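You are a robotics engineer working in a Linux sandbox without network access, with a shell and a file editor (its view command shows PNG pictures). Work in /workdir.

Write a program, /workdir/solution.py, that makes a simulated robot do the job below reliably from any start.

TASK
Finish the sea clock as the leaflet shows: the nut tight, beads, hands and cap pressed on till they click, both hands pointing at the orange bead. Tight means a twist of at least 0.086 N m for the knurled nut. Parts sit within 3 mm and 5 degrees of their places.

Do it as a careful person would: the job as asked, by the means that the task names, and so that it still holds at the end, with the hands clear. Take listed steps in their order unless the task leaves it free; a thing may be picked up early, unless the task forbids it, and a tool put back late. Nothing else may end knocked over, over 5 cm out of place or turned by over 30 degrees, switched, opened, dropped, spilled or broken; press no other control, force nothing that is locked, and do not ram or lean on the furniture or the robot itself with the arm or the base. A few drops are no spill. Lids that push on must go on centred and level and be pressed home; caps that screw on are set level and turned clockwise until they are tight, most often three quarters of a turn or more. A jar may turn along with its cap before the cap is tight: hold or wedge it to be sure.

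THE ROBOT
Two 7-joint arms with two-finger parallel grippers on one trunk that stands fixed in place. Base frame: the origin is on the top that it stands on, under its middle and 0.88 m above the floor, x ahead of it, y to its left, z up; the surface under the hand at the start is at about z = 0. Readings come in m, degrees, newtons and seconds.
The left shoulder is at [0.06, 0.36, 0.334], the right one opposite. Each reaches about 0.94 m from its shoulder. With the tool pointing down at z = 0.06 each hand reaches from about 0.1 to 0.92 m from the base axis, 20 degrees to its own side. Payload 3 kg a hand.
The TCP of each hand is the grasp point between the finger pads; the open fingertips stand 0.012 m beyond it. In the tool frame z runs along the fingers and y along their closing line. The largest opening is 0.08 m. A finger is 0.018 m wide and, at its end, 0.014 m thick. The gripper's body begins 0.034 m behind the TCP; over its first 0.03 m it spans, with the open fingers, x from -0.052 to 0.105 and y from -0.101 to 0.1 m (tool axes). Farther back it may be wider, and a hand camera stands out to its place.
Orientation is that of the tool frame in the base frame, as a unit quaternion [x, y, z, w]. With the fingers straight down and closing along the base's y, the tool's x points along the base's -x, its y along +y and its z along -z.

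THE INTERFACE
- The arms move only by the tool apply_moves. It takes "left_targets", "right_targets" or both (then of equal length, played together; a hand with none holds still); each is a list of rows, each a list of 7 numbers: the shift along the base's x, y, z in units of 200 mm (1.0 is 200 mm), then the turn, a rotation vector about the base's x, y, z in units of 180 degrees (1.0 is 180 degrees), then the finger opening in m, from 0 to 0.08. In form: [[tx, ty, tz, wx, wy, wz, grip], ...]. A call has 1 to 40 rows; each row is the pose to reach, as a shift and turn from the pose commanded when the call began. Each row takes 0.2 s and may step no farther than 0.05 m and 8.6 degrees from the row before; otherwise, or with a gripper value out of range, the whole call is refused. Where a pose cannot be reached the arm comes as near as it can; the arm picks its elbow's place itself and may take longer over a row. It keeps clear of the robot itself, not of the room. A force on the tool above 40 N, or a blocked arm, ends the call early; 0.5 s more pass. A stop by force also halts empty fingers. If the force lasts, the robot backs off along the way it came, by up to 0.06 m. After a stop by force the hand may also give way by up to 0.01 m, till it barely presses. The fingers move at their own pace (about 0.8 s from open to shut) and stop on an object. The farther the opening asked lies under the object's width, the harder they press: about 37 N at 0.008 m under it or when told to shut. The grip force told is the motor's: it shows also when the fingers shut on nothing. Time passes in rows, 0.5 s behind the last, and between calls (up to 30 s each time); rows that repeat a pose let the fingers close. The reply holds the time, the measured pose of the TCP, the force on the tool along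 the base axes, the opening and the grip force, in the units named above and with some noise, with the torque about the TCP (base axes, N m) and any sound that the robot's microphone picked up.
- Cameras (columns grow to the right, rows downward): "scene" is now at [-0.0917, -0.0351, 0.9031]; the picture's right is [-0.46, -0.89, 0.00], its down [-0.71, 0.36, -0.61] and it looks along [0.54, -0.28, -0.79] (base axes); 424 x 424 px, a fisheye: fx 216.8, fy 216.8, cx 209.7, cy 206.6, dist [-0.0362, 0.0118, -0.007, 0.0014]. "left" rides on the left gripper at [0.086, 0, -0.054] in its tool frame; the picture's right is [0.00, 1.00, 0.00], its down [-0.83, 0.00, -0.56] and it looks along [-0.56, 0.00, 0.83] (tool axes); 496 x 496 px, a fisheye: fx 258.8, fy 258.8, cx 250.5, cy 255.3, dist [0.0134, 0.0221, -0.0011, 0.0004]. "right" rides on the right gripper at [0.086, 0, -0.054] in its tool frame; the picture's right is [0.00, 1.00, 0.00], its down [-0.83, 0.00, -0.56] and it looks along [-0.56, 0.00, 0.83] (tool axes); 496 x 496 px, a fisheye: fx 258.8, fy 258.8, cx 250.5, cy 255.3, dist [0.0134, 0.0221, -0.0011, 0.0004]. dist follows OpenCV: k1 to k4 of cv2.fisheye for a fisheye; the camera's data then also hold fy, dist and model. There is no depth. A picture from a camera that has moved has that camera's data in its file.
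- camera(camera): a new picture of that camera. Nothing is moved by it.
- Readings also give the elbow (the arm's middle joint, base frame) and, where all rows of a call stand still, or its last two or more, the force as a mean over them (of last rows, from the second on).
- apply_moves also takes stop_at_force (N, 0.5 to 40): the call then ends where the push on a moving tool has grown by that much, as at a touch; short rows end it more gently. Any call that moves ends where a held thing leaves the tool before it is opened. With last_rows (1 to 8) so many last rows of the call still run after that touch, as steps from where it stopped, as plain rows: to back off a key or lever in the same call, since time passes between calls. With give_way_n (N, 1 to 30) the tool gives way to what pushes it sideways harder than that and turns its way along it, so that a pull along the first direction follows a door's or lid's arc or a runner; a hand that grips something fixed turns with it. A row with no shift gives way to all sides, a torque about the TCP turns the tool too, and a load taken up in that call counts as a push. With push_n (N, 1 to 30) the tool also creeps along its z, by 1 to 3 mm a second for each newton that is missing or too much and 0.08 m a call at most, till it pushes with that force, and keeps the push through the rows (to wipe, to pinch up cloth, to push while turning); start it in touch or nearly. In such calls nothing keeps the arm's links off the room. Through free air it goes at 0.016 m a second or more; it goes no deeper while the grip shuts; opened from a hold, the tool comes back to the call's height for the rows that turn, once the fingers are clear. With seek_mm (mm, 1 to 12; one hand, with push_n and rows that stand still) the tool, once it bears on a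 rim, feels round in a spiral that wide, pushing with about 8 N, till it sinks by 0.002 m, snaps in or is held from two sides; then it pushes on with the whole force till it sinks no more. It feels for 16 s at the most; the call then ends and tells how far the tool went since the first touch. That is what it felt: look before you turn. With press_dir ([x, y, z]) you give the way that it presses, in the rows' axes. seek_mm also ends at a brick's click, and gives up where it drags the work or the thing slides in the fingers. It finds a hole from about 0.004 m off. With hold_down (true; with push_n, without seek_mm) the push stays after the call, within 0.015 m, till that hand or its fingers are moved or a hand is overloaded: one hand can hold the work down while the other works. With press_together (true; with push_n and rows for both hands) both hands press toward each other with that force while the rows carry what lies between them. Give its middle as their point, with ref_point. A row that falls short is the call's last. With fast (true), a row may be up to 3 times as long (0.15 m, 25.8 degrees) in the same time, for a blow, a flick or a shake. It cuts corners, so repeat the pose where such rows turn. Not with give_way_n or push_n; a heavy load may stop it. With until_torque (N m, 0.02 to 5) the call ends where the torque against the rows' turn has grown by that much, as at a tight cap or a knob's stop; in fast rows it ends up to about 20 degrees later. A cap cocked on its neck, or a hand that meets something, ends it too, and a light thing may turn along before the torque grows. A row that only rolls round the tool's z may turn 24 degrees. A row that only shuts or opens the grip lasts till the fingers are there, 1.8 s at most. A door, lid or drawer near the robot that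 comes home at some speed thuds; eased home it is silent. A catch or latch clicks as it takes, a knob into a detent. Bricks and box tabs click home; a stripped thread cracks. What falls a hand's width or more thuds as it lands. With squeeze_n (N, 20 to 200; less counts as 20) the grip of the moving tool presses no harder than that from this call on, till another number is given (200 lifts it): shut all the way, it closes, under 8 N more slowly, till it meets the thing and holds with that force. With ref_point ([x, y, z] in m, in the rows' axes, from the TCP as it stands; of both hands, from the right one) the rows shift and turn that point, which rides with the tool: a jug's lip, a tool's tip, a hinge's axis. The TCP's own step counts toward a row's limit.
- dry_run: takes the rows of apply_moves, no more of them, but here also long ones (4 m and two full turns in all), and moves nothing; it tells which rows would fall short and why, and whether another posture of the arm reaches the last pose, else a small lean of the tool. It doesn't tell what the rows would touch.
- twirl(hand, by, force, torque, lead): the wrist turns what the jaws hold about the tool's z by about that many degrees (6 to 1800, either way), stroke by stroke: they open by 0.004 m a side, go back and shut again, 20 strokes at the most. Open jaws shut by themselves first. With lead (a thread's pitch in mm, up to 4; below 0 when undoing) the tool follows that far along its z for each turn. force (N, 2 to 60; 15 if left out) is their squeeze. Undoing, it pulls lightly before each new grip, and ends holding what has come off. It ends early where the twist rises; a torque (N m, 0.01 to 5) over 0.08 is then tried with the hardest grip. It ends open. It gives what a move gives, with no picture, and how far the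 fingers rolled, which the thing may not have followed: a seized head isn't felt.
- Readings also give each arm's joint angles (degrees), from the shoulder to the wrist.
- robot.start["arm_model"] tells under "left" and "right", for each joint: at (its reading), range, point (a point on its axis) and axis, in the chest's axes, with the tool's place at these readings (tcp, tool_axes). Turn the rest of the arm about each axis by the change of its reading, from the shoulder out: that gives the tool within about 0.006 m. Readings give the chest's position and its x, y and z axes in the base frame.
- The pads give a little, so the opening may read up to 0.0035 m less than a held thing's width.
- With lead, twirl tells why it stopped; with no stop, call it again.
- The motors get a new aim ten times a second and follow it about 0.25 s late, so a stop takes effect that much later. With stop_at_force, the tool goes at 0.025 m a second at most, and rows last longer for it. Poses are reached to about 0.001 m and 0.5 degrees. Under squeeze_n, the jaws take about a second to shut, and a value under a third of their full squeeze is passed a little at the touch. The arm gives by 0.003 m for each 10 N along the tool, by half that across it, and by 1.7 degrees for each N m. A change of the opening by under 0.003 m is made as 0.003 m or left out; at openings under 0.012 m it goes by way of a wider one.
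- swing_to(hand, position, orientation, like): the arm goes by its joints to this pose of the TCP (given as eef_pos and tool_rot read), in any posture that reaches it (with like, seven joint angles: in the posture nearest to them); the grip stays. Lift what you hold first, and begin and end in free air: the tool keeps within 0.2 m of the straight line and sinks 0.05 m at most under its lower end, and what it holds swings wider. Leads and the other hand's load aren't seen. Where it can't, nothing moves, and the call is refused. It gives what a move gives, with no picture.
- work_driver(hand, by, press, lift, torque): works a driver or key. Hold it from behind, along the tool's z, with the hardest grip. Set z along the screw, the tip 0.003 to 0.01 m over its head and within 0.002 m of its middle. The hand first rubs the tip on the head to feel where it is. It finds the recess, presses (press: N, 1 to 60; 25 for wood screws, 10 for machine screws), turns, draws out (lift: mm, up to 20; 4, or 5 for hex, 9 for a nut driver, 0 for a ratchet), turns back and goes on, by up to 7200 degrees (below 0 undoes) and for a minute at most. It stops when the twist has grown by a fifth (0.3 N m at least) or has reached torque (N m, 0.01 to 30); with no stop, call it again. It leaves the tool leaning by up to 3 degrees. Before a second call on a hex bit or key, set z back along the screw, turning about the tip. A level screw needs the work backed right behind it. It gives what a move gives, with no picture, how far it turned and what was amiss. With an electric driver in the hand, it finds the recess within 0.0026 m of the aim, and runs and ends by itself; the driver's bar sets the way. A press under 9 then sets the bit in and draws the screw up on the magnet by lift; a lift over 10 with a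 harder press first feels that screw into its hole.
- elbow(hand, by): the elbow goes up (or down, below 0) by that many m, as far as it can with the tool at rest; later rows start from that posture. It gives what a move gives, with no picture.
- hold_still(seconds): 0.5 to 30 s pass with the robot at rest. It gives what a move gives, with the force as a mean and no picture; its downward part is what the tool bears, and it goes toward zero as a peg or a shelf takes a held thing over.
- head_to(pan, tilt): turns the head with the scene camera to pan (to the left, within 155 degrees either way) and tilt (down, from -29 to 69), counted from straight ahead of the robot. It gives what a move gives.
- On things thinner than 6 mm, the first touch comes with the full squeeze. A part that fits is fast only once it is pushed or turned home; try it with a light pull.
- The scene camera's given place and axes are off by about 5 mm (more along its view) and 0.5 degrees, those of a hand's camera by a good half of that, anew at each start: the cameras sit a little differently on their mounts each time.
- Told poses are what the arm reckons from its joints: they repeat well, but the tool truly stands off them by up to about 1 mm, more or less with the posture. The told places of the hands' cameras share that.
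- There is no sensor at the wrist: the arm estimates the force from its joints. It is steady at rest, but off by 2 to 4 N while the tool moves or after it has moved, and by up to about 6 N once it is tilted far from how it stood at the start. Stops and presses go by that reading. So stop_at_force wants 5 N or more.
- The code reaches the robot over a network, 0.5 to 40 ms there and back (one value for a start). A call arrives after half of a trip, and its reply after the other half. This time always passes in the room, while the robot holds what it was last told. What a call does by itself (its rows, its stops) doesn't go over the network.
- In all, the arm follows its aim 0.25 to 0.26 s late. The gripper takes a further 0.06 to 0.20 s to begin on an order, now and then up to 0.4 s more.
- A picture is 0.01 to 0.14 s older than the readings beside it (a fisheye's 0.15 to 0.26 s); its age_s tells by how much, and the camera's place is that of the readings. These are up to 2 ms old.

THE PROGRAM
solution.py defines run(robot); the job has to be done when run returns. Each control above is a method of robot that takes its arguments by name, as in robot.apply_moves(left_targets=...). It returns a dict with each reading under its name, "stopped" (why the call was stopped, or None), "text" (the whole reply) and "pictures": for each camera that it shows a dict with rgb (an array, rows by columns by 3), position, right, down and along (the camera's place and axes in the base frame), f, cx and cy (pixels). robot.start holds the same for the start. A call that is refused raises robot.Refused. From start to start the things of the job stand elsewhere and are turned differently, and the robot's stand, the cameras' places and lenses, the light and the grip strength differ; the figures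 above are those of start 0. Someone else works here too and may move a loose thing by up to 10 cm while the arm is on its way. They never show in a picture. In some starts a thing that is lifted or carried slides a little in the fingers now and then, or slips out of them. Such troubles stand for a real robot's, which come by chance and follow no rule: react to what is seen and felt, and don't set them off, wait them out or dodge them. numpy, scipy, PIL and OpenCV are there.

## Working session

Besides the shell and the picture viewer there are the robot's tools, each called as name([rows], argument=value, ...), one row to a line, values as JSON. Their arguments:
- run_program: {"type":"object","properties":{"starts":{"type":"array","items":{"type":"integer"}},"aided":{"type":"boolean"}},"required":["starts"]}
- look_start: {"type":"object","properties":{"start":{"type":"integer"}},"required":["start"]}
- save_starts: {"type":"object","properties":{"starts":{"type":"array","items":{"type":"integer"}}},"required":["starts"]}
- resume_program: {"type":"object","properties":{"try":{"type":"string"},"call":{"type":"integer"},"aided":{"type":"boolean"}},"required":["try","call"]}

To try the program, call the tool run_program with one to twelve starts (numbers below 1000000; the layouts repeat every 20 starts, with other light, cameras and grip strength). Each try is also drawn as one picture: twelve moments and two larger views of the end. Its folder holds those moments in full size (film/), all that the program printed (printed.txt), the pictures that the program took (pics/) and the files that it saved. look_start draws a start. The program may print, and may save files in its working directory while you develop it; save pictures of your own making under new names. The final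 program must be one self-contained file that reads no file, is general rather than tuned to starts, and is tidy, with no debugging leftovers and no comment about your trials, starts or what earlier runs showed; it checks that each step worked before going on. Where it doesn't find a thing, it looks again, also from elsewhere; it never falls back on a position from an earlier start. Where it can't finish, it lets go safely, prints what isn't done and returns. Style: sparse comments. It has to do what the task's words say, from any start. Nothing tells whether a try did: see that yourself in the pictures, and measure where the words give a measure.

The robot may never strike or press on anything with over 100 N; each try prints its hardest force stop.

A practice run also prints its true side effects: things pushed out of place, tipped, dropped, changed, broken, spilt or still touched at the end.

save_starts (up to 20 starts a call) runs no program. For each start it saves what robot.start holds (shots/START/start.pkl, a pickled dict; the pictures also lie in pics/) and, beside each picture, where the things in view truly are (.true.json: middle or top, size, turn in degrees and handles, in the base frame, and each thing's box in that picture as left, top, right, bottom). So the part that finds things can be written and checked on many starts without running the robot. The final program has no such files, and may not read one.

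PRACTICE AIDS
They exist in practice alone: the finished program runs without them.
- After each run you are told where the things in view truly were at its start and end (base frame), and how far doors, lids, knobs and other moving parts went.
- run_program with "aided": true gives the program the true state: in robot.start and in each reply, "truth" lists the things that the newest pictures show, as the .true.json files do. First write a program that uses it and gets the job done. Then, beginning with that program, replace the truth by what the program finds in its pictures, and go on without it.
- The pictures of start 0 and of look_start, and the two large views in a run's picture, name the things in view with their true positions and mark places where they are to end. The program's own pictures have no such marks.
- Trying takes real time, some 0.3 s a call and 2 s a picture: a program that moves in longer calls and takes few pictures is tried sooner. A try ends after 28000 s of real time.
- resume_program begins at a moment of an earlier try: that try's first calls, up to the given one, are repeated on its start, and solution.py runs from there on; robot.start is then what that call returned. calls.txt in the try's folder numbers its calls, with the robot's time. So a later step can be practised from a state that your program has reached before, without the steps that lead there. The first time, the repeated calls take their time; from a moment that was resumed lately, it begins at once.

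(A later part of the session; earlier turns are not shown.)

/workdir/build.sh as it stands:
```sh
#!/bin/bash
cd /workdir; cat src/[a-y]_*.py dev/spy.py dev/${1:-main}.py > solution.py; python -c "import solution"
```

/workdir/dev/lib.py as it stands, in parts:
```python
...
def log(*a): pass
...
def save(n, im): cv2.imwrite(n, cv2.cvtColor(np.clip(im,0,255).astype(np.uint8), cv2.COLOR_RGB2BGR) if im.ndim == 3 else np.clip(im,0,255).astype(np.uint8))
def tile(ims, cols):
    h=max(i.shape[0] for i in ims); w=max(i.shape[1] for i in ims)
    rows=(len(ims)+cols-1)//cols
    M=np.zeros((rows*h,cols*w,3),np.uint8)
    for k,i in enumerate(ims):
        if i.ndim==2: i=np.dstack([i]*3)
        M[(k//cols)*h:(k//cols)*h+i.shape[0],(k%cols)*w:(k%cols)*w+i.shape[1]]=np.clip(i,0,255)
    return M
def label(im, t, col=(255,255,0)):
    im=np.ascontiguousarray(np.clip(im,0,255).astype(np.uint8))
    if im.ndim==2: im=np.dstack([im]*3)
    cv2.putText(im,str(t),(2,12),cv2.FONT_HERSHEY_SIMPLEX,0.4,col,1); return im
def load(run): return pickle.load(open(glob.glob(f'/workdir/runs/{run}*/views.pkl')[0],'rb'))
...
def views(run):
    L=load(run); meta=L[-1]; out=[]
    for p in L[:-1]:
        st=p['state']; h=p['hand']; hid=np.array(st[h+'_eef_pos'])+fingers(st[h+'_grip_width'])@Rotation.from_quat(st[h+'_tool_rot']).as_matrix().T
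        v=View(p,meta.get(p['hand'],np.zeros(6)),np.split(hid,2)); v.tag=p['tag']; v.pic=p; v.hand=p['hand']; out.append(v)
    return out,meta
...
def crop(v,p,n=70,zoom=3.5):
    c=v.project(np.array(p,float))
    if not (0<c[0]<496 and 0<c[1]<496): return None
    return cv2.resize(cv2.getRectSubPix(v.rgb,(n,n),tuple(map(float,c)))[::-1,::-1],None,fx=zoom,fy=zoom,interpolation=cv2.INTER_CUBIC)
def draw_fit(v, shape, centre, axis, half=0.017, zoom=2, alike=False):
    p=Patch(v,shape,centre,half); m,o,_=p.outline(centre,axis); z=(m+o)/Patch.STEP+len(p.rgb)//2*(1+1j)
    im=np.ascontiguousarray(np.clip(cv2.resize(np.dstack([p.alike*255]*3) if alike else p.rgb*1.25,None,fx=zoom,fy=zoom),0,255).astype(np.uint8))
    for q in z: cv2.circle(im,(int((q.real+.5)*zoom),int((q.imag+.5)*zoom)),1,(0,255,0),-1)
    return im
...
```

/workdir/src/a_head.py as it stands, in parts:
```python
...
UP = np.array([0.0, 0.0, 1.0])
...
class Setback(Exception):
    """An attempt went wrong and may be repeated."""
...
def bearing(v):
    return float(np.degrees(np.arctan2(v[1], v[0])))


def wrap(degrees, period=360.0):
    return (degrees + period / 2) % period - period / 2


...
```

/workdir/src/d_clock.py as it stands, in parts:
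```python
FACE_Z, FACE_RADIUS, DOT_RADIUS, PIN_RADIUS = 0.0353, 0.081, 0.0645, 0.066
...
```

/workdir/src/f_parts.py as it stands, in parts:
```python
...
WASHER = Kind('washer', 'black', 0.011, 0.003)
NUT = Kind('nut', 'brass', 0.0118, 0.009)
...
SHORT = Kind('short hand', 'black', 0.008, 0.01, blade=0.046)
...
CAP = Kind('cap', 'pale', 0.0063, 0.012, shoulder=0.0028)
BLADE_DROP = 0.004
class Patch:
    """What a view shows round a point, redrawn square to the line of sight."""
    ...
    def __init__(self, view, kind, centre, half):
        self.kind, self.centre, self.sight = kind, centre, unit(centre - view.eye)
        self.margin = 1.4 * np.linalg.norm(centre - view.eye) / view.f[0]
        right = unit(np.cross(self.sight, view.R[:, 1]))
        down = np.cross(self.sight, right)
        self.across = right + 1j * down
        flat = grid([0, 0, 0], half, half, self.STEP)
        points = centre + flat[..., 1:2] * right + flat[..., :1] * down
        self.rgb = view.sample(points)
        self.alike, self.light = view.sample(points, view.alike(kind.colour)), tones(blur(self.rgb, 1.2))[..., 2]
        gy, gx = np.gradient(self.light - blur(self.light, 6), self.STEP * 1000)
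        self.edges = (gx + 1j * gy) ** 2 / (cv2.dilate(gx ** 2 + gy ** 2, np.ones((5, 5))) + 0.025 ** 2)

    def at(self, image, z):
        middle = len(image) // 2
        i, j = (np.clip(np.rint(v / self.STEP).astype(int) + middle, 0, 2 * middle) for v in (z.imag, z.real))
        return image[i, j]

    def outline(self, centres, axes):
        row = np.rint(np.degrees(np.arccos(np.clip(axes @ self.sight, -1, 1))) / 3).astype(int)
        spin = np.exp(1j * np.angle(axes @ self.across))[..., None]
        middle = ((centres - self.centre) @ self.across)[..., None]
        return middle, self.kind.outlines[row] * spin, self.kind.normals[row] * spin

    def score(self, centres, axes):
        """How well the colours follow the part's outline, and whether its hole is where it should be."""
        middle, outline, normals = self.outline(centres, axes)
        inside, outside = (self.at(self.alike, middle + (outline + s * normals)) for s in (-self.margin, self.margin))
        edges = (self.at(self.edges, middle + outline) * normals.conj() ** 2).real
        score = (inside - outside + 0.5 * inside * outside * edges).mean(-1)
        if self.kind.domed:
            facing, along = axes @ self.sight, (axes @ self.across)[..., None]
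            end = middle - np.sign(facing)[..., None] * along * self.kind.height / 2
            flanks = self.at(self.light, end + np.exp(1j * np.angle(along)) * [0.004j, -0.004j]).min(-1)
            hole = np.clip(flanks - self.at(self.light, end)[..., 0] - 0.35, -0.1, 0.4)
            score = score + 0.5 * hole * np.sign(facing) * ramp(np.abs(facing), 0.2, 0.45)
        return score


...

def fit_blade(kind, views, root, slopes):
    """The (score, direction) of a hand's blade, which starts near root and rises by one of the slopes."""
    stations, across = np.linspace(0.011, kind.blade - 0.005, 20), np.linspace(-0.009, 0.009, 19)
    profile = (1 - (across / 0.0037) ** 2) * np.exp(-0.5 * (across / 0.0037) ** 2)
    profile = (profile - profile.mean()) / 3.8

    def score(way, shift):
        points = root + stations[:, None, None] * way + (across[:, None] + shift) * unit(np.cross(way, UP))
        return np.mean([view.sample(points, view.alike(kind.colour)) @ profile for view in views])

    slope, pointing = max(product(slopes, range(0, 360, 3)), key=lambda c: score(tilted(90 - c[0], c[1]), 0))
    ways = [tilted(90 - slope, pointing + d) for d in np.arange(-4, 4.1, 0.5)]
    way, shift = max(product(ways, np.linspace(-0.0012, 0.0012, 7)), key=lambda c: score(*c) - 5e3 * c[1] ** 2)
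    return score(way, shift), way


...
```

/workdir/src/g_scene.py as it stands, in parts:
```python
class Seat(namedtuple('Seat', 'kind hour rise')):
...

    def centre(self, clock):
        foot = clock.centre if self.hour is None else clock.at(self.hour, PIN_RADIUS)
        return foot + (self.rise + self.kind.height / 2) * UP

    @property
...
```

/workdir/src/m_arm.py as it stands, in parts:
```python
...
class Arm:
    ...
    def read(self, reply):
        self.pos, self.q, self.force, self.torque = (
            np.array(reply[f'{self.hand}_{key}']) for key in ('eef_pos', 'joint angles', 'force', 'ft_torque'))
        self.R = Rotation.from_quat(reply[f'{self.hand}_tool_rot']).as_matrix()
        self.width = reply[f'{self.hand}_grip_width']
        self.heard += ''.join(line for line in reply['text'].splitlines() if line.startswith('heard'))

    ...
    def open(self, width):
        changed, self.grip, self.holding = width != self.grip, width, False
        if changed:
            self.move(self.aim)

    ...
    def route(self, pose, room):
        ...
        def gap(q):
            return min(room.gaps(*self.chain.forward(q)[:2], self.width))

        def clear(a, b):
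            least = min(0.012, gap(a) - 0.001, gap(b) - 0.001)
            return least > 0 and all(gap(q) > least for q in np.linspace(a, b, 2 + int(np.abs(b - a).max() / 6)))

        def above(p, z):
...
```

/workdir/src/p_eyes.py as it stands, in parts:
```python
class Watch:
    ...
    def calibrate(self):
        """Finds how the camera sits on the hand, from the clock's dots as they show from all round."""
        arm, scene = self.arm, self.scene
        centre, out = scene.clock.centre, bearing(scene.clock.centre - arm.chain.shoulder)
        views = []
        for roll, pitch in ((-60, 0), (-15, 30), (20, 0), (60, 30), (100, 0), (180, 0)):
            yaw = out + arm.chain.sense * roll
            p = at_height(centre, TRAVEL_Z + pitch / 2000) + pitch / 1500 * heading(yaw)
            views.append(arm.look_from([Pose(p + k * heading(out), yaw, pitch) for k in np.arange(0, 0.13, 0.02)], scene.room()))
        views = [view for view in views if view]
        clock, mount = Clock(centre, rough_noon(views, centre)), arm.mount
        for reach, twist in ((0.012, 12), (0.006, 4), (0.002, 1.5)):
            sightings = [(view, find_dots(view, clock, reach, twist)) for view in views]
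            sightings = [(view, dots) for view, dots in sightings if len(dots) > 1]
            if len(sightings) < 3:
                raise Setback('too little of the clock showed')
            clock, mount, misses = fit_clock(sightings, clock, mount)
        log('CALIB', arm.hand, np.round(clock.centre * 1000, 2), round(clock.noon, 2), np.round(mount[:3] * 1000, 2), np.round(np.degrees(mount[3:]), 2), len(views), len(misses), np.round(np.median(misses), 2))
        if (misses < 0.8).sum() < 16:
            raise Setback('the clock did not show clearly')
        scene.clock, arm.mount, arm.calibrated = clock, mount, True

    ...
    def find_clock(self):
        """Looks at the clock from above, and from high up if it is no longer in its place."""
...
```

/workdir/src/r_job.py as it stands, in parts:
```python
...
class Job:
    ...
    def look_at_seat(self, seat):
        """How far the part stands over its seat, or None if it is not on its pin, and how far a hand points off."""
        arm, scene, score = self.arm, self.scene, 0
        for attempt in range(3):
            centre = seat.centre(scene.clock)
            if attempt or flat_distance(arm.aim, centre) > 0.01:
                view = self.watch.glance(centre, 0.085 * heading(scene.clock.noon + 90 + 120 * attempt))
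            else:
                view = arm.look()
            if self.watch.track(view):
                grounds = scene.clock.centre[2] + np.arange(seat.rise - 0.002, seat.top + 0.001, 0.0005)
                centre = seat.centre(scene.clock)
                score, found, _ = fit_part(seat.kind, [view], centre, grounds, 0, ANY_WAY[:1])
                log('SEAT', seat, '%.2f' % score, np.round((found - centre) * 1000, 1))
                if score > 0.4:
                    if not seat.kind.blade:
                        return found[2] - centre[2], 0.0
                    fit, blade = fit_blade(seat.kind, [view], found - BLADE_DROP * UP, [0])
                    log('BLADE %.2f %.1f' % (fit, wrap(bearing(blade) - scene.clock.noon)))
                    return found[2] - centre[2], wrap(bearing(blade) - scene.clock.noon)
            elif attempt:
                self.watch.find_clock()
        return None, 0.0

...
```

```bash
cd /workdir && cat > /tmp/d3.py <<'E'
import json,numpy as np
for s in range(20):
    seen={}
    for cam in ('scene','left','right'):
        for t in json.load(open(f'shots/{s}/pics/000_{cam}.true.json'))['things']:
            if 'centre' in t and not any(k in t['name'] for k in ('washer','nut',' hand','cap','bead','plug')): seen[t['name']]=t
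    print(s,'; '.join('%s %s %s'%(k[:14],np.round(np.array(t['centre'])*1000).astype(int).tolist(),t.get('yaw')) for k,t in sorted(seen.items(),key=lambda kv:(kv[0]!='clock face',kv[0]!='sea clock leaflet',kv[0]))))
E
python /tmp/d3.py
```

```text
0 clock face [269, 4, 41] 94.0; sea clock leaf [515, -78, 133] -91.0; ink bottle [569, -303, 578] -58.0; paint shaker r [453, 230, 82] None; resin stirrer  [396, 450, 299] None; resin stirrer  [348, 450, 184] None
1 clock face [271, -11, 41] 28.0; sea clock leaf [515, -77, 133] -88.0; paint shaker r [453, 230, 82] None; resin stirrer  [396, 450, 299] None; resin stirrer  [348, 450, 184] None
2 clock face [246, 10, 41] 5.0; sea clock leaf [510, -64, 133] -91.0; paint shaker r [453, 230, 82] None; resin stirrer  [396, 450, 299] None; resin stirrer  [348, 450, 184] None
3 clock face [289, 40, 41] -90.0; sea clock leaf [527, -20, 133] -92.0; paint shaker r [453, 280, 82] None; resin stirrer  [396, 500, 299] None; resin stirrer  [348, 500, 184] None
4 clock face [230, -7, 41] -21.0; sea clock leaf [530, -81, 133] -90.0; paint shaker r [453, 230, 82] None; resin stirrer  [396, 450, 299] None; resin stirrer  [348, 450, 184] None
5 clock face [237, 2, 41] -97.0; sea clock leaf [522, -76, 133] -94.0; paint shaker [453, 230, 35] -90.0; paint shaker r [453, 230, 82] None; resin stirrer  [396, 450, 299] None; resin stirrer  [348, 450, 184] None; resin stirrer  [399, 398, 35] None
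6 clock face [217, -3, 41] -72.0; sea clock leaf [514, -67, 133] -89.0; paint shaker r [453, 230, 82] None; resin stirrer  [396, 450, 299] None; resin stirrer  [348, 450, 184] None
7 clock face [248, -3, 41] -92.0; sea clock leaf [510, -67, 133] -88.0; ink bottle [567, -252, 578] -100.0; resin stirrer  [396, 450, 299] None; resin stirrer  [348, 450, 184] None
8 clock face [282, -18, 41] 76.0; sea clock leaf [497, -70, 133] -90.0; paint shaker r [453, 230, 82] None; resin stirrer  [396, 450, 299] None; resin stirrer  [348, 450, 184] None
9 clock face [271, -42, 41] -179.0; sea clock leaf [505, -120, 133] -90.0; paint shaker r [453, 180, 82] None; resin stirrer  [396, 400, 299] None; resin stirrer  [348, 400, 184] None
10 clock face [257, 307, 41] 93.0; sea clock leaf [517, 227, 133] -88.0; paint shaker r [453, 530, 82] None; resin stirrer  [397, 750, 299] None; resin stirrer  [348, 750, 184] None; ultraviolet la [418, -120, 48] -90.0
11 clock face [249, 2, 41] -83.0; sea clock leaf [505, -81, 133] -90.0; paint shaker r [453, 230, 82] None; resin stirrer  [396, 450, 299] None; resin stirrer  [348, 450, 184] None
12 clock face [289, 40, 41] -90.0; sea clock leaf [511, -31, 133] -91.0; ink bottle [567, -202, 578] -100.0; resin stirrer [383, 500, 185] -90.0; resin stirrer  [396, 500, 299] None
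13 clock face [289, -10, 41] -90.0; paint shaker [453, 230, 35] -90.0; paint shaker r [453, 230, 82] None; resin stirrer  [396, 450, 299] None; resin stirrer  [348, 450, 184] None
14 clock face [245, -2, 41] -176.0; sea clock leaf [509, -70, 133] -95.0; paint shaker r [453, 230, 82] None; resin stirrer  [396, 450, 299] None; resin stirrer  [348, 450, 184] None
15 clock face [289, -10, 41] -90.0; sea clock leaf [524, -77, 133] -92.0; paint shaker [453, 230, 35] -90.0; paint shaker r [453, 230, 82] None; resin stirrer  [396, 450, 299] None; resin stirrer  [348, 450, 184] None; resin stirrer  [399, 398, 35] None
16 clock face [289, -10, 41] -90.0; sea clock leaf [514, -71, 133] -87.0; ink bottle [567, -252, 578] -100.0; paint shaker r [453, 230, 82] None; resin stirrer  [396, 450, 299] None; resin stirrer  [348, 450, 184] None; resin stirrer  [399, 398, 35] None
17 clock face [282, 53, 41] -89.0; sea clock leaf [522, -16, 133] -91.0; paint shaker r [453, 280, 82] None; resin stirrer  [396, 500, 299] None; resin stirrer  [348, 500, 184] None; resin stirrer  [399, 448, 35] None
18 clock face [289, -10, 41] -90.0; sea clock leaf [522, -71, 133] -91.0; paint shaker [453, 230, 35] -90.0; paint shaker r [453, 230, 82] None; resin stirrer  [396, 450, 299] None; resin stirrer  [348, 450, 184] None; resin stirrer  [399, 398, 35] None
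19 clock face [181, 1, 41] -12.0; sea clock leaf [533, -56, 133] -89.0; resin stirrer [383, 450, 185] -90.0; resin stirrer  [396, 450, 299] None; resin stirrer  [348, 450, 184] None
```

```bash
cd /workdir && python - <<'E'
import re
p='src/m_arm.py'; s=open(p).read()
s=s.replace("""            least = min(0.012, gap(a) - 0.001, gap(b) - 0.001)
            return least > 0 and all(gap(q) > least for q in np.linspace(a, b, 2 + int(np.abs(b - a).max() / 6)))
""","""            least, n = min(0.012, gap(a) - 0.001, gap(b) - 0.001), 2 + int(np.abs(b - a).max() / 6)
            return all(gap(q) > floor for q, floor in zip(np.linspace(a, b, n), np.linspace(least, max(least, 0), n)))
""")
open(p,'w').write(s)
p='src/p_eyes.py'; s=open(p).read()
s=s.replace("""        views = [view for view in views if view]
        clock, mount""","""        views = [view for view in views if view]
        if len(views) < 3:
            raise Setback('the camera does not get round the clock')
        clock, mount""")
open(p,'w').write(s)
E
./build.sh
```

```text
(no output)
```

run_program(starts=[7], aided=true)

```text
start 7: the program ran to its end; ended at 274 s after 199 calls; force stops 0; side effects: none; picture: runs/029_start7/film.png
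truly, at the start (base frame, m): clock face middle [0.248, -0.003, 0.041], turned -92.0 degrees; washer middle [0.318, 0.129, 0.019], turned -92.0 degrees; knurled nut middle [0.254, 0.147, 0.014], turned -66.0 degrees; short hand middle [0.228, -0.124, 0.014], turned 98.0 degrees; long hand middle [0.28, -0.19, 0.014], turned -92.0 degrees; spindle cap middle [0.224, -0.23, 0.015], turned -71.0 degrees; orange hour bead middle [0.301, 0.271, 0.015], turned -101.0 degrees; white hour bead middle [0.31, 0.187, 0.015], turned -103.0 degrees; white hour bead middle [0.196, 0.285, 0.015], turned 169.0 degrees; white hour bead middle [0.215, 0.247, 0.015], turned -38.0 degrees; resin stirrer head middle [0.396, 0.45, 0.299], slid to 0.0 (shut 0.0, open 0.11); resin stirrer paddle middle [0.348, 0.45, 0.184], turned to 0.0 degrees (shut 0.0, open 360.0); resin stirrer plug middle [0.673, 0.35, 0.24], turned -90.0 degrees; sea clock leaflet middle [0.51, -0.067, 0.133], turned -88.0 degrees; ink bottle middle [0.567, -0.252, 0.578], turned -100.0 degrees; paint shaker plug middle [0.673, 0.15, 0.24], turned -90.0 degrees
truly, at the end (base frame, m): clock face middle [0.248, -0.003, 0.041], turned -92.0 degrees; washer middle [0.248, -0.003, 0.037], turned -93.0 degrees; knurled nut middle [0.254, 0.147, 0.014], turned -66.0 degrees; short hand middle [0.228, -0.124, 0.014], turned 98.0 degrees; long hand middle [0.28, -0.19, 0.014], turned -92.0 degrees; spindle cap middle [0.224, -0.23, 0.015], turned -71.0 degrees; orange hour bead middle [0.301, 0.271, 0.015], turned -101.0 degrees; white hour bead middle [0.31, 0.187, 0.015], turned -103.0 degrees; white hour bead middle [0.196, 0.285, 0.015], turned 169.0 degrees; white hour bead middle [0.215, 0.247, 0.015], turned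 -38.0 degrees; clock making board middle [0.244, -0.003, 0.011], turned -92.0 degrees; resin bench first stack first drawer middle [0.119, 0.326, -0.134], slid to 0.0 (shut 0.0, open 0.38); solvent pad middle [0.218, 0.46, 0.012], turned -90.0 degrees; resin stirrer head middle [0.396, 0.45, 0.299], slid to 0.0 (shut 0.0, open 0.11); paint shaker rubber cup middle [0.453, 0.23, 0.082], slid to -0.0 (shut 0.0, open 0.004); paint shaker middle [0.453, 0.23, 0.035], turned -90.0 degrees
truly, parts that move: resin stirrer head slides from 0 (shut) to 110 (open) mm: 0 at the start, 0 to 0 on the way, 0 at the end; resin stirrer paddle turns from 0 (shut) to 360 (open) degrees: 0 at the start, 0 to 0 on the way, 0 at the end; resin stirrer power switch turns from 0 (shut) to 40 (open) degrees: -0 at the start, -0 to -0 on the way, -0 at the end; paint shaker rubber cup slides from 0 (shut) to 4 (open) mm: -0 at the start, -0 to -0 on the way, -0 at the end; resin bench first stack first drawer slides from 0 (shut) to 380 (open) mm: 0 at the start, 0 to 0 on the way, 0 at the end; ultraviolet lamp tray slides from 0 (shut) to 130 (open) mm: 0 at the start, 0 to 0 on the way, 0 at the end; ultraviolet lamp start button slides from 0 (shut) to 3 (open) mm: -0 at the start, -0 to -0 on the way, -0 at the end
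FAILED washer it was not found
```

```bash
cd /workdir && cut -c1-190 runs/029_start7/log.txt | head -150
```

```text
   #1 apply r t1 [448.9, -77.1, 411.8] yaw -0.1 pitch -0.1 F [-0.4, -0.2, -2.3] Tz -0.06 w 80.0  
   #2 apply r t3 [299.6, -77.6, 451.9] yaw -0.1 pitch -0.2 F [0.3, -0.7, -1.2] Tz -0.12 w 80.0  
   #3 apply l t5 [435.7, 461.5, 423.7] yaw -0.1 pitch -0.1 F [0.5, 0.8, -1.6] Tz 0.09 w 80.0  
   #4 apply l t6 [299.6, 461.4, 463.2] yaw -0.1 pitch -0.2 F [0.0, 1.4, -0.7] Tz 0.09 w 80.0  
   #5 swing l t8 [300.0, 360.5, 619.8] yaw 0.3 pitch -0.1 F [-0.1, 0.4, -1.6] Tz 0.14 w 80.0  
   #6 swing r t9 [299.7, -0.1, 299.6] yaw -0.2 pitch 25.3 F [1.6, -0.5, 2.3] Tz 0.02 w 80.0  
   #7 camera r 0 
   #8 swing r t12 [249.2, -3.1, 114.8] yaw 1.9 pitch -0.2 F [1.1, 0.2, -0.3] Tz 0.09 w 80.0  
   #9 camera r 1 
   #10 swing r t14 [262.8, 11.7, 130.1] yaw 47.1 pitch 29.8 F [0.2, 0.5, -1.3] Tz -0.03 w 80.0  
   #11 camera r 2 
   #12 swing r t16 [248.9, -3.1, 114.7] yaw 82.3 pitch 0.1 F [0.3, -0.2, 0.1] Tz -0.11 w 80.0  
   #13 camera r 3 
   #14 swing r t18 [238.4, 13.9, 129.9] yaw -237.8 pitch 30.0 F [-0.6, -0.2, 1.6] Tz -0.01 w 80.0  
   #15 camera r 4 
   #16 swing r t21 [249.0, -3.4, 115.2] yaw -197.9 pitch -0.3 F [-2.4, 0.1, -2.2] Tz 0.22 w 80.0  
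   #17 camera r 5 
   #18 swing r t24 [248.8, -3.1, 114.9] yaw -118.0 pitch -0.1 F [0.3, 0.3, -0.5] Tz -0.13 w 80.0  
   #19 camera r 6 
CALIB right [248.7   -3.    35.72] -2.18 [-1.82  0.71  1.62] [-0.11  0.18 -0.01] 6 42 0.21
========= washer
   #20 swing r t28 [291.8, -68.8, 134.7] yaw -239.0 pitch 0.7 F [-1.0, 0.6, 0.2] Tz -0.05 w 80.0  
   #21 swing r t31 [313.5, -133.8, 149.8] yaw 0.0 pitch -0.3 F [2.2, 0.4, -1.2] Tz -0.08 w 80.0  
   #22 swing r t33 [315.4, -264.6, 135.2] yaw 0.0 pitch 9.8 F [1.3, 0.6, -0.2] Tz 0.06 w 80.0  
   #23 camera r 7 
   #24 swing r t34 [247.6, -209.3, 135.4] yaw 0.1 pitch 30.0 F [3.5, -2.1, -2.3] Tz -0.3 w 80.0  
   #25 camera r 8 
   #26 swing r t36 [299.3, -159.5, 135.3] yaw -0.2 pitch 10.0 F [0.6, -2.6, -0.7] Tz -0.07 w 80.0  
   #27 camera r 9 
   #28 swing r t37 [241.0, -104.8, 135.4] yaw -0.1 pitch 19.7 F [0.5, 0.1, -0.5] Tz 0.12 w 80.0  
   #29 camera r 10 
   #30 swing r t39 [292.8, -55.2, 135.0] yaw 0.1 pitch 0.0 F [-0.4, -0.9, -1.4] Tz -0.08 w 80.0  
   #31 camera r 11 
   #32 swing r t40 [244.9, -1.0, 135.6] yaw 0.2 pitch 19.9 F [1.9, 0.2, -1.8] Tz -0.01 w 80.0  
   #33 camera r 12 
   #34 swing r t42 [296.8, 48.9, 135.1] yaw 0.1 pitch 0.1 F [0.8, -1.1, 0.6] Tz -0.01 w 80.0  
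   #35 camera r 13 
   #36 swing r t44 [249.4, 102.6, 135.2] yaw 0.0 pitch 20.1 F [2.2, -0.4, -0.6] Tz -0.09 w 80.0  
   #37 camera r 14 
   #38 swing r t46 [301.1, 152.9, 134.4] yaw -0.1 pitch 0.2 F [0.2, -1.2, -1.4] Tz -0.05 w 80.0  
   #39 camera r 15 
   #40 swing r t47 [252.6, 206.7, 134.6] yaw 0.0 pitch 19.9 F [2.9, -0.4, -1.4] Tz 0.1 w 80.0  
   #41 camera r 16 
   #42 swing r t49 [304.8, 256.4, 134.9] yaw -0.2 pitch -0.1 F [1.0, -2.6, -0.2] Tz 0.09 w 80.0  
   #43 camera r 17 
SCAN 
      long hand 0.86 [249.7, -188.4, 14.0] T0 pt -2.0 
      short hand 0.70 [246.2, -120.5, 14.0] T0 pt -170.5 
      white bead 0.89 [215.1, 247.5, 15.2] T0 
      cap 0.78 [310.2, 186.9, 15.3] T90 az 180 
      washer 0.73 [318.1, 129.5, 18.5] T0 
      orange bead 0.72 [301.1, 271.3, 15.2] T0 
      white bead 0.71 [196.5, 285.3, 15.2] T0 
      cap 0.60 [224.9, -229.7, 15.0] T0 
      nut 0.54 [253.8, 146.9, 13.5] T0 
      white bead 0.12 [8.8, -77.7, 8.0] T0 
      white bead 0.11 [350.3, 294.5, 8.0] T0 
      white bead 0.10 [327.0, 339.4, 8.0] T0 
      white bead 0.10 [323.3, 295.5, 8.0] T0 
      white bead 0.10 [7.4, -112.7, 8.0] T0
   #44 swing r t60 [318.0, 215.6, 114.9] yaw 90.0 pitch -0.1 F [0.3, -0.4, 0.7] Tz 0.05 w 80.0  
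   #45 camera r 18 
   #46 swing r t62 [252.3, 197.4, 150.2] yaw 89.8 pitch -0.2 F [-0.3, -1.1, -1.0] Tz 0.07 w 80.0  
   #47 swing r t64 [352.6, 208.3, 115.0] yaw 14.7 pitch 0.1 F [-1.1, -0.9, -0.6] Tz 0.0 w 80.0  
   #48 camera r 19 
   #49 swing r t66 [364.9, 86.0, 115.4] yaw 14.9 pitch -0.0 F [1.2, 0.5, -1.8] Tz 0.06 w 80.0  
   #50 camera r 20 
   #51 swing r t67 [247.6, 89.8, 150.4] yaw 14.8 pitch -0.1 F [-0.7, -1.9, -1.2] Tz -0.05 w 80.0  
   #52 swing r t70 [281.7, 127.8, 135.3] yaw 82.5 pitch -0.2 F [0.9, -2.0, -0.1] Tz 0.15 w 80.0  
   #53 swing r t72 [317.8, 159.6, 114.8] yaw -209.9 pitch -0.1 F [0.0, -0.5, 0.8] Tz 0.05 w 80.0  
   #54 camera r 21 
INSPECT washer [318. 129.  18.] 0.73 -> washer 0.74 [318.4, 129.1, 18.5] T0
PICK right washer 0.74 [318.4, 129.1, 18.5] T0 [318.4 129.1  27.5] (0.0, 0) END [248.7  -3.   46.2] (0, 0)
   #55 apply r t75 [317.7, 159.6, 114.8] yaw -210.0 pitch -0.1 F [0.1, -0.4, 0.8] Tz 0.05 w 30.2  
   #56 swing r t77 [317.7, 145.1, 115.0] yaw 74.9 pitch -0.3 F [0.5, -1.4, -0.8] Tz -0.02 w 30.2  
   #57 swing r t80 [317.8, 128.7, 115.0] yaw 0.1 pitch 0.1 F [-0.5, -0.3, 0.2] Tz 0.15 w 30.2  
   #59 apply r t81 [318.4, 128.9, 63.5] yaw 0.2 pitch 0.1 F [0.8, 0.3, 0.3] Tz 0.09 w 30.2  
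   #60 camera r 22 
NEAR 0.78 [0.1 0.1 0. ] 0.5
   #61 apply r t82 [318.4, 129.5, 44.5] yaw 0.2 pitch 0.1 F [0.1, -0.2, 0.2] Tz 0.0 w 30.2  
   #62 apply r t84 [318.5, 129.2, 27.4] yaw 0.2 pitch 0.1 F [0.0, 0.6, 1.1] Tz 0.03 w 30.2 {'stop_at_force': 7} 
   #63 apply r t85 [318.5, 129.3, 27.4] yaw 0.2 pitch 0.1 F [0.1, 0.8, 1.1] Tz 0.03 w 22.1 {'squeeze_n': 20} 
   #64 apply r t88 [318.2, 128.9, 115.4] yaw 0.2 pitch 0.1 F [1.3, 0.8, -2.2] Tz 0.14 w 22.1  
   #65 swing r t89 [248.3, -3.5, 115.4] yaw 0.2 pitch 0.1 F [-1.1, -0.4, -0.9] Tz 0.02 w 22.1  
   #67 camera r 23 
TRACK [248.81  -3.    35.72] -2.1 [0.2 0.1 0.2 0.7 0.6 0.3 0.1]
   #68 apply r t90 [248.5, -3.0, 115.4] yaw 0.2 pitch 0.1 F [-1.5, -0.5, -0.8] Tz 0.02 w 22.1  
   #69 apply r t91 [248.5, -2.9, 87.1] yaw 0.2 pitch 0.1 F [0.7, 0.9, 0.7] Tz 0.18 w 22.1  
   #70 apply r t96 [248.6, -3.1, 49.4] yaw 0.2 pitch 0.1 F [-2.0, -2.1, -0.4] Tz 0.08 w 22.1 {'stop_at_force': 6} 
   #71 apply r t97 [248.6, -3.1, 49.3] yaw 0.2 pitch 0.1 F [-2.2, -2.1, -0.5] Tz 0.11 w 30.2  
   #72 apply r t99 [248.2, -3.3, 114.7] yaw 0.2 pitch 0.1 F [0.4, -0.3, -1.6] Tz 0.09 w 30.2  
   #73 camera r 24 
TRACK [248.67  -2.96  35.72] -2.15 [0.1 0.  0.1 0.3 0.5 0.4 0.2 0.2]
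SEAT washer 0.32 [-0.2  0.7  4.5]
   #74 apply r t100 [248.3, -3.1, 114.6] yaw 0.2 pitch 0.1 F [0.3, -0.6, -1.5] Tz 0.09 w 80.0  
   #75 swing r t101 [259.6, -43.5, 115.2] yaw 0.2 pitch 0.1 F [-1.3, -0.2, 0.0] Tz 0.03 w 80.0  
   #76 camera r 25 
TRACK [248.37  -3.44  35.72] -2.2 [0.3 0.1 0.2 0.3 0.4 0.1 0.1]
SEAT washer 0.36 [-0.2  0.1  5. ]
   #77 swing r t104 [320.2, 37.3, 115.4] yaw 89.8 pitch 0.1 F [-1.0, -1.3, -1.9] Tz -0.14 w 80.0  
   #78 camera r 26 
TRACK [249.2   -3.05  35.72] -2.14 [0.2 0.1 0.2 0.3 0.2 0.7 0.2 0.2]
SEAT washer 0.37 [0.4 0.4 5. ]
   #79 swing r t106 [245.8, -34.8, 114.8] yaw 89.8 pitch -0.1 F [0.5, -1.4, -1.3] Tz -0.01 w 80.0  
   #80 camera r 27 
INSPECT short hand [ 246. -120.   14.] 0.70 -> short hand 0.88 [247.1, -120.3, 14.0] T0 pt -171.5
   #81 swing r t109 [314.3, -133.9, 149.9] yaw 0.0 pitch -0.1 F [-0.5, -1.0, -0.6] Tz -0.07 w 80.0  
   #82 swing r t110 [244.4, -263.3, 134.4] yaw -0.2 pitch 29.8 F [2.2, -1.0, -2.3] Tz -0.17 w 80.0  
   #83 camera r 28 
   #84 swing r t112 [296.9, -212.6, 134.6] yaw -0.1 pitch 10.1 F [-1.6, -2.4, 0.5] Tz -0.06 w 80.0  
   #85 camera r 29 
   #86 swing r t114 [238.6, -158.0, 135.4] yaw 0.0 pitch 19.8 F [2.5, -1.6, -0.5] Tz -0.21 w 80.0  
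   #87 camera r 30 
   #88 swing r t115 [291.0, -109.0, 134.2] yaw -0.3 pitch 0.2 F [-0.6, 0.1, -0.4] Tz 0.1 w 80.0  
   #89 camera r 31 
   #90 swing r t117 [243.0, -54.2, 134.9] yaw -0.0 pitch 20.0 F [1.8, -0.8, 0.0] Tz 0.02 w 80.0  
   #91 camera r 32 
   #92 swing r t118 [294.9, -4.7, 135.0] yaw 0.2 pitch -0.1 F [-1.5, 0.2, -1.4] Tz -0.12 w 80.0  
   #93 camera r 33 
   #94 swing r t120 [246.6, 49.5, 134.9] yaw 0.1 pitch 20.1 F [-0.6, -2.5, -0.6] Tz -0.11 w 80.0  
   #95 camera r 34 
   #96 swing r t122 [298.7, 99.9, 135.5] yaw 0.0 pitch -0.0 F [1.9, -0.7, -0.8] Tz 0.0 w 80.0  
   #97 camera r 35 
   #98 swing r t124 [250.2, 153.1, 134.6] yaw -0.1 pitch 19.9 F [1.2, -0.5, -0.7] Tz 0.03 w 80.0  
   #99 camera r 36 
   #100 swing r t125 [303.2, 202.8, 135.1] yaw -0.3 pitch 0.2 F [-0.8, -0.3, -1.6] Tz 0.25 w 80.0  
   #101 camera r 37 
   #102 swing r t127 [254.8, 257.4, 135.4] yaw -0.1 pitch 20.0 F [-0.2, -3.1, -0.1] Tz -0.22 w 80.0  
   #103 camera r 38 
SCAN 
      long hand 0.86 [249.5, -188.3, 14.0] T0 pt -2.5 
      white bead 0.90 [215.1, 247.7, 15.2] T0 
      short hand 0.67 [245.6, -120.5, 14.0] T0 pt -171.0 
      orange bead 0.82 [301.2, 271.2, 15.2] T0 
      cap 0.79 [310.2, 186.9, 15.3] T90 az -165 
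      white bead 0.71 [196.6, 285.5, 15.2] T0 
      cap 0.62 [224.2, -229.6, 15.0] T0 
      nut 0.48 [253.8, 147.0, 13.5] T0 
      white bead 0.23 [195.4, 298.4, 8.0] T0 
      white bead 0.11 [11.6, -82.8, 8.0] T0 
      white bead 0.10 [7.0, -124.6, 8.0] T0 
      white bead 0.09 [283.3, 296.1, 8.0] T0 
      white bead 0.07 [349.2, 292.5, 8.0] T0 
      white bead 0.06 [224.3, 297.3, 8.0] T0
   #104 swing r t135 [252.9, 197.1, 149.8] yaw -0.2 pitch -0.0 F [0.9, 0.8, -0.6] Tz -0.07 w 80.0  
   #105 swing r t136 [328.8, 40.8, 135.0] yaw -0.3 pitch 0.0 F [-1.4, 0.3, -1.0] Tz 0.0 w 80.0  
   #106 swing r t138 [331.6, -120.9, 115.2] yaw -0.2 pitch 0.0 F [1.0, 0.7, 0.2] Tz 0.13 w 80.0  
   #107 camera r 39 
INSPECT short hand [ 246. -120.   14.] 0.67 -> short hand 0.62 [247.5, -121.3, 14.0] T0 pt -171.0
   #108 swing r t140 [246.2, -210.8, 134.6] yaw 0.0 pitch 30.0 F [0.9, -0.1, -3.0] Tz 0.0 w 80.0  
```

```bash
cd /workdir && cat > /tmp/d1.py <<'E'
import sys; sys.path.insert(0,'/workdir/dev')
from lib import *
V,meta=views('029')
ims=[]
c=meta['clock_right'][0]
for k in (1,23,24,25,26):
    v=V[k]; ims.append(label(crop(v,c+[0,0,0.012],100,3),k))
for k in (1,23,24,25,26):
    v=V[k]; ims.append(draw_fit(v,WASHER,c+[0,0,0.0015],UP,0.022,2,True))
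save('/tmp/o.png',tile(ims,5))
E
python /tmp/d1.py
```

```text
(no output)
```

View /tmp/o.png

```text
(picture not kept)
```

```bash
cd /workdir && python - <<'E'
p='src/f_parts.py'; s=open(p).read()
s=s.replace("    def score(self, centres, axes):\n","    def score(self, centres, axes, slack=1):\n")
s=s.replace("(outline + s * normals)) for s in (-self.margin, self.margin))","(outline + s * self.margin * normals)) for s in (-slack, slack))")
s=s.replace('''def fit_blade(''','''def fit_on_pin(kind, view, foot, rises):
    """The (score, rise) that best explain the view, for a part that is threaded on the pin at foot."""
    centres = foot + (rises[:, None] + kind.height / 2) * UP
    patch = Patch(view, kind, centres.mean(0), np.ptp(rises) / 2 + kind.radius + 0.008)
    scores = np.mean([patch.score(centres, UP, slack) for slack in (1, 2, 3)], axis=0)
    return scores.max(), np.average(rises, weights=np.exp(40 * (scores - scores.max())))


def fit_blade(''')
open(p,'w').write(s)
p='src/g_scene.py'; s=open(p).read()
s=s.replace('''    def centre(self, clock):
        foot = clock.centre if self.hour is None else clock.at(self.hour, PIN_RADIUS)
        return foot + (self.rise + self.kind.height / 2) * UP
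''','''    def foot(self, clock):
        return clock.centre if self.hour is None else clock.at(self.hour, PIN_RADIUS)

    def centre(self, clock):
        return self.foot(clock) + (self.rise + self.kind.height / 2) * UP
''')
open(p,'w').write(s)
p='src/r_job.py'; s=open(p).read()
old=s[s.index("                grounds = scene.clock.centre[2] + np.arange(seat.rise"):s.index("            elif attempt:\n                self.watch.find_clock()")]
new='''                rises = np.arange(seat.rise - 0.004, seat.top + 0.001, 0.0003)
                score, rise = fit_on_pin(seat.kind, view, seat.foot(scene.clock), rises)
                rise -= seat.rise
                log('SEAT', seat, '%.2f' % score, np.round(rise * 1000, 1))
                if score > 0.4:
                    if not seat.kind.blade:
                        return rise, 0.0
                    fit, blade = fit_blade(seat.kind, [view], seat.centre(scene.clock) + (rise - BLADE_DROP) * UP, [0])
                    log('BLADE %.2f %.1f' % (fit, wrap(bearing(blade) - scene.clock.noon)))
                    return rise, wrap(bearing(blade) - scene.clock.noon)
'''
s=s.replace(old,new)
open(p,'w').write(s)
E
cat > /tmp/d1.py <<'E'
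import sys; sys.path.insert(0,'/workdir/dev')
from lib import *
V,meta=views('029')
c=meta['clock_right'][0]
for k in (1,3,23,24,25,26):
    print(k,[(kind.name,)+tuple(np.round(np.array(fit_on_pin(kind,V[k],c,np.arange(-0.004,0.039,0.0003)))*[1,1000],2)) for kind in (WASHER,NUT,SHORT,CAP)])
E
python /tmp/d1.py | sed 's/np.float64//g'; ./build.sh
```

```text
1 [('washer', (0.04), (16.32)), ('nut', (0.1), (16.31)), ('short hand', (0.05), (13.26)), ('cap', (0.2), (3.81))]
3 [('washer', (0.05), (15.23)), ('nut', (0.09), (16.49)), ('short hand', (0.08), (10.02)), ('cap', (0.28), (2.4))]
23 [('washer', (0.04), (14.94)), ('nut', (0.1), (16.33)), ('short hand', (0.05), (12.03)), ('cap', (0.19), (7.09))]
24 [('washer', (0.47), (3.98)), ('nut', (0.13), (15.7)), ('short hand', (0.63), (-0.67)), ('cap', (0.16), (12.95))]
25 [('washer', (0.46), (3.79)), ('nut', (0.11), (15.84)), ('short hand', (0.69), (-0.87)), ('cap', (0.2), (13.02))]
26 [('washer', (0.5), (2.42)), ('nut', (0.12), (15.32)), ('short hand', (0.65), (-1.07)), ('cap', (0.15), (9.29))]
```

```bash
cd /workdir && python - <<'E'
p='src/f_parts.py'; s=open(p).read()
s=s.replace('''        self.margin = 1.4 * np.linalg.norm(centre - view.eye) / view.f[0]
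''','''        self.range = np.linalg.norm(centre - view.eye)
        self.margin = 1.4 * self.range / view.f[0]
''')
s=s.replace('''        middle = ((centres - self.centre) @ self.across)[..., None]
        return middle, self.kind.outlines[row] * spin, self.kind.normals[row] * spin
''','''        scale = self.range / (self.range + (centres - self.centre) @ self.sight)[..., None]
        middle = ((centres - self.centre) @ self.across)[..., None] * scale
        return middle, middle + self.kind.outlines[row] * spin * scale, self.kind.normals[row] * spin
''')
s=s.replace("self.at(self.alike, middle + (outline + s * self.margin * normals))","self.at(self.alike, outline + s * self.margin * normals)")
s=s.replace("self.at(self.edges, middle + outline)","self.at(self.edges, outline)")
open(p,'w').write(s)
p='dev/lib.py'; s=open(p).read()
s=s.replace("z=(m+o)/Patch.STEP","z=o/Patch.STEP")
open(p,'w').write(s)
E
python /tmp/d1.py | sed 's/np.float64//g'; ./build.sh
```

```text
1 [('washer', (0.04), (14.59)), ('nut', (0.1), (15.97)), ('short hand', (0.07), (10.34)), ('cap', (0.22), (2.75))]
3 [('washer', (0.06), (13.1)), ('nut', (0.1), (16.29)), ('short hand', (0.1), (6.8)), ('cap', (0.29), (1.96))]
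23 [('washer', (0.04), (14.12)), ('nut', (0.1), (16.19)), ('short hand', (0.07), (7.85)), ('cap', (0.21), (5.19))]
24 [('washer', (0.7), (0.91)), ('nut', (0.13), (15.38)), ('short hand', (0.48), (-2.9)), ('cap', (0.18), (9.26))]
25 [('washer', (0.75), (0.55)), ('nut', (0.12), (15.63)), ('short hand', (0.58), (-2.96)), ('cap', (0.2), (10.24))]
26 [('washer', (0.66), (0.47)), ('nut', (0.12), (15.08)), ('short hand', (0.49), (-2.88)), ('cap', (0.17), (4.22))]
```

run_program(starts=[7], aided=true)

```text
start 7: the program ran to its end; ended at 778 s after 433 calls; force stops 0; side effects: none; picture: runs/030_start7/film.png
truly, at the start (base frame, m): clock face middle [0.248, -0.003, 0.041], turned -92.0 degrees; washer middle [0.318, 0.129, 0.019], turned -92.0 degrees; knurled nut middle [0.254, 0.147, 0.014], turned -66.0 degrees; short hand middle [0.228, -0.124, 0.014], turned 98.0 degrees; long hand middle [0.28, -0.19, 0.014], turned -92.0 degrees; spindle cap middle [0.224, -0.23, 0.015], turned -71.0 degrees; orange hour bead middle [0.301, 0.271, 0.015], turned -101.0 degrees; white hour bead middle [0.31, 0.187, 0.015], turned -103.0 degrees; white hour bead middle [0.196, 0.285, 0.015], turned 169.0 degrees; white hour bead middle [0.215, 0.247, 0.015], turned -38.0 degrees; resin stirrer head middle [0.396, 0.45, 0.299], slid to 0.0 (shut 0.0, open 0.11); resin stirrer paddle middle [0.348, 0.45, 0.184], turned to 0.0 degrees (shut 0.0, open 360.0); resin stirrer plug middle [0.673, 0.35, 0.24], turned -90.0 degrees; sea clock leaflet middle [0.51, -0.067, 0.133], turned -88.0 degrees; ink bottle middle [0.567, -0.252, 0.578], turned -100.0 degrees; paint shaker plug middle [0.673, 0.15, 0.24], turned -90.0 degrees
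truly, at the end (base frame, m): clock face middle [0.25, -0.01, 0.041], turned -92.0 degrees; knurled nut middle [0.25, -0.01, 0.042], turned -114.0 degrees; short hand middle [0.269, -0.008, 0.052], turned -84.0 degrees; long hand middle [0.28, -0.19, 0.014], turned -92.0 degrees; spindle cap middle [0.224, -0.229, 0.015], turned -71.0 degrees; orange hour bead middle [0.316, -0.013, 0.041], turned -37.0 degrees; white hour bead middle [0.252, 0.056, 0.041], turned -30.0 degrees; white hour bead middle [0.184, -0.008, 0.041], turned 140.0 degrees; white hour bead middle [0.248, -0.076, 0.041], turned 100.0 degrees; clock making board middle [0.245, -0.003, 0.011], turned -92.0 degrees; sea clock leaflet middle [0.51, -0.067, 0.133], turned -88.0 degrees; ink bottle middle [0.565, -0.397, 0.578], turned -108.0 degrees; ink bottle middle [0.568, -0.35, 0.578], turned -110.0 degrees; ink bottle middle [0.569, -0.304, 0.578], turned -58.0 degrees; ink bottle middle [0.567, -0.445, 0.578], turned -112.0 degrees; ink bottle middle [0.567, -0.252, 0.578], turned -100.0 degrees
truly, parts that move: resin stirrer head slides from 0 (shut) to 110 (open) mm: 0 at the start, 0 to 0 on the way, 0 at the end; resin stirrer paddle turns from 0 (shut) to 360 (open) degrees: 0 at the start, 0 to 0 on the way, 0 at the end; resin stirrer power switch turns from 0 (shut) to 40 (open) degrees: -0 at the start, -0 to -0 on the way, -0 at the end; paint shaker rubber cup slides from 0 (shut) to 4 (open) mm: -0 at the start, -0 to -0 on the way, -0 at the end; resin bench first stack first drawer slides from 0 (shut) to 380 (open) mm: 0 at the start, 0 to 0 on the way, 0 at the end; ultraviolet lamp tray slides from 0 (shut) to 130 (open) mm: 0 at the start, 0 to 0 on the way, 0 at the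 end; ultraviolet lamp start button slides from 0 (shut) to 3 (open) mm: -0 at the start, -0 to -0 on the way, -0 at the end
FAILED short hand it would not go on
```

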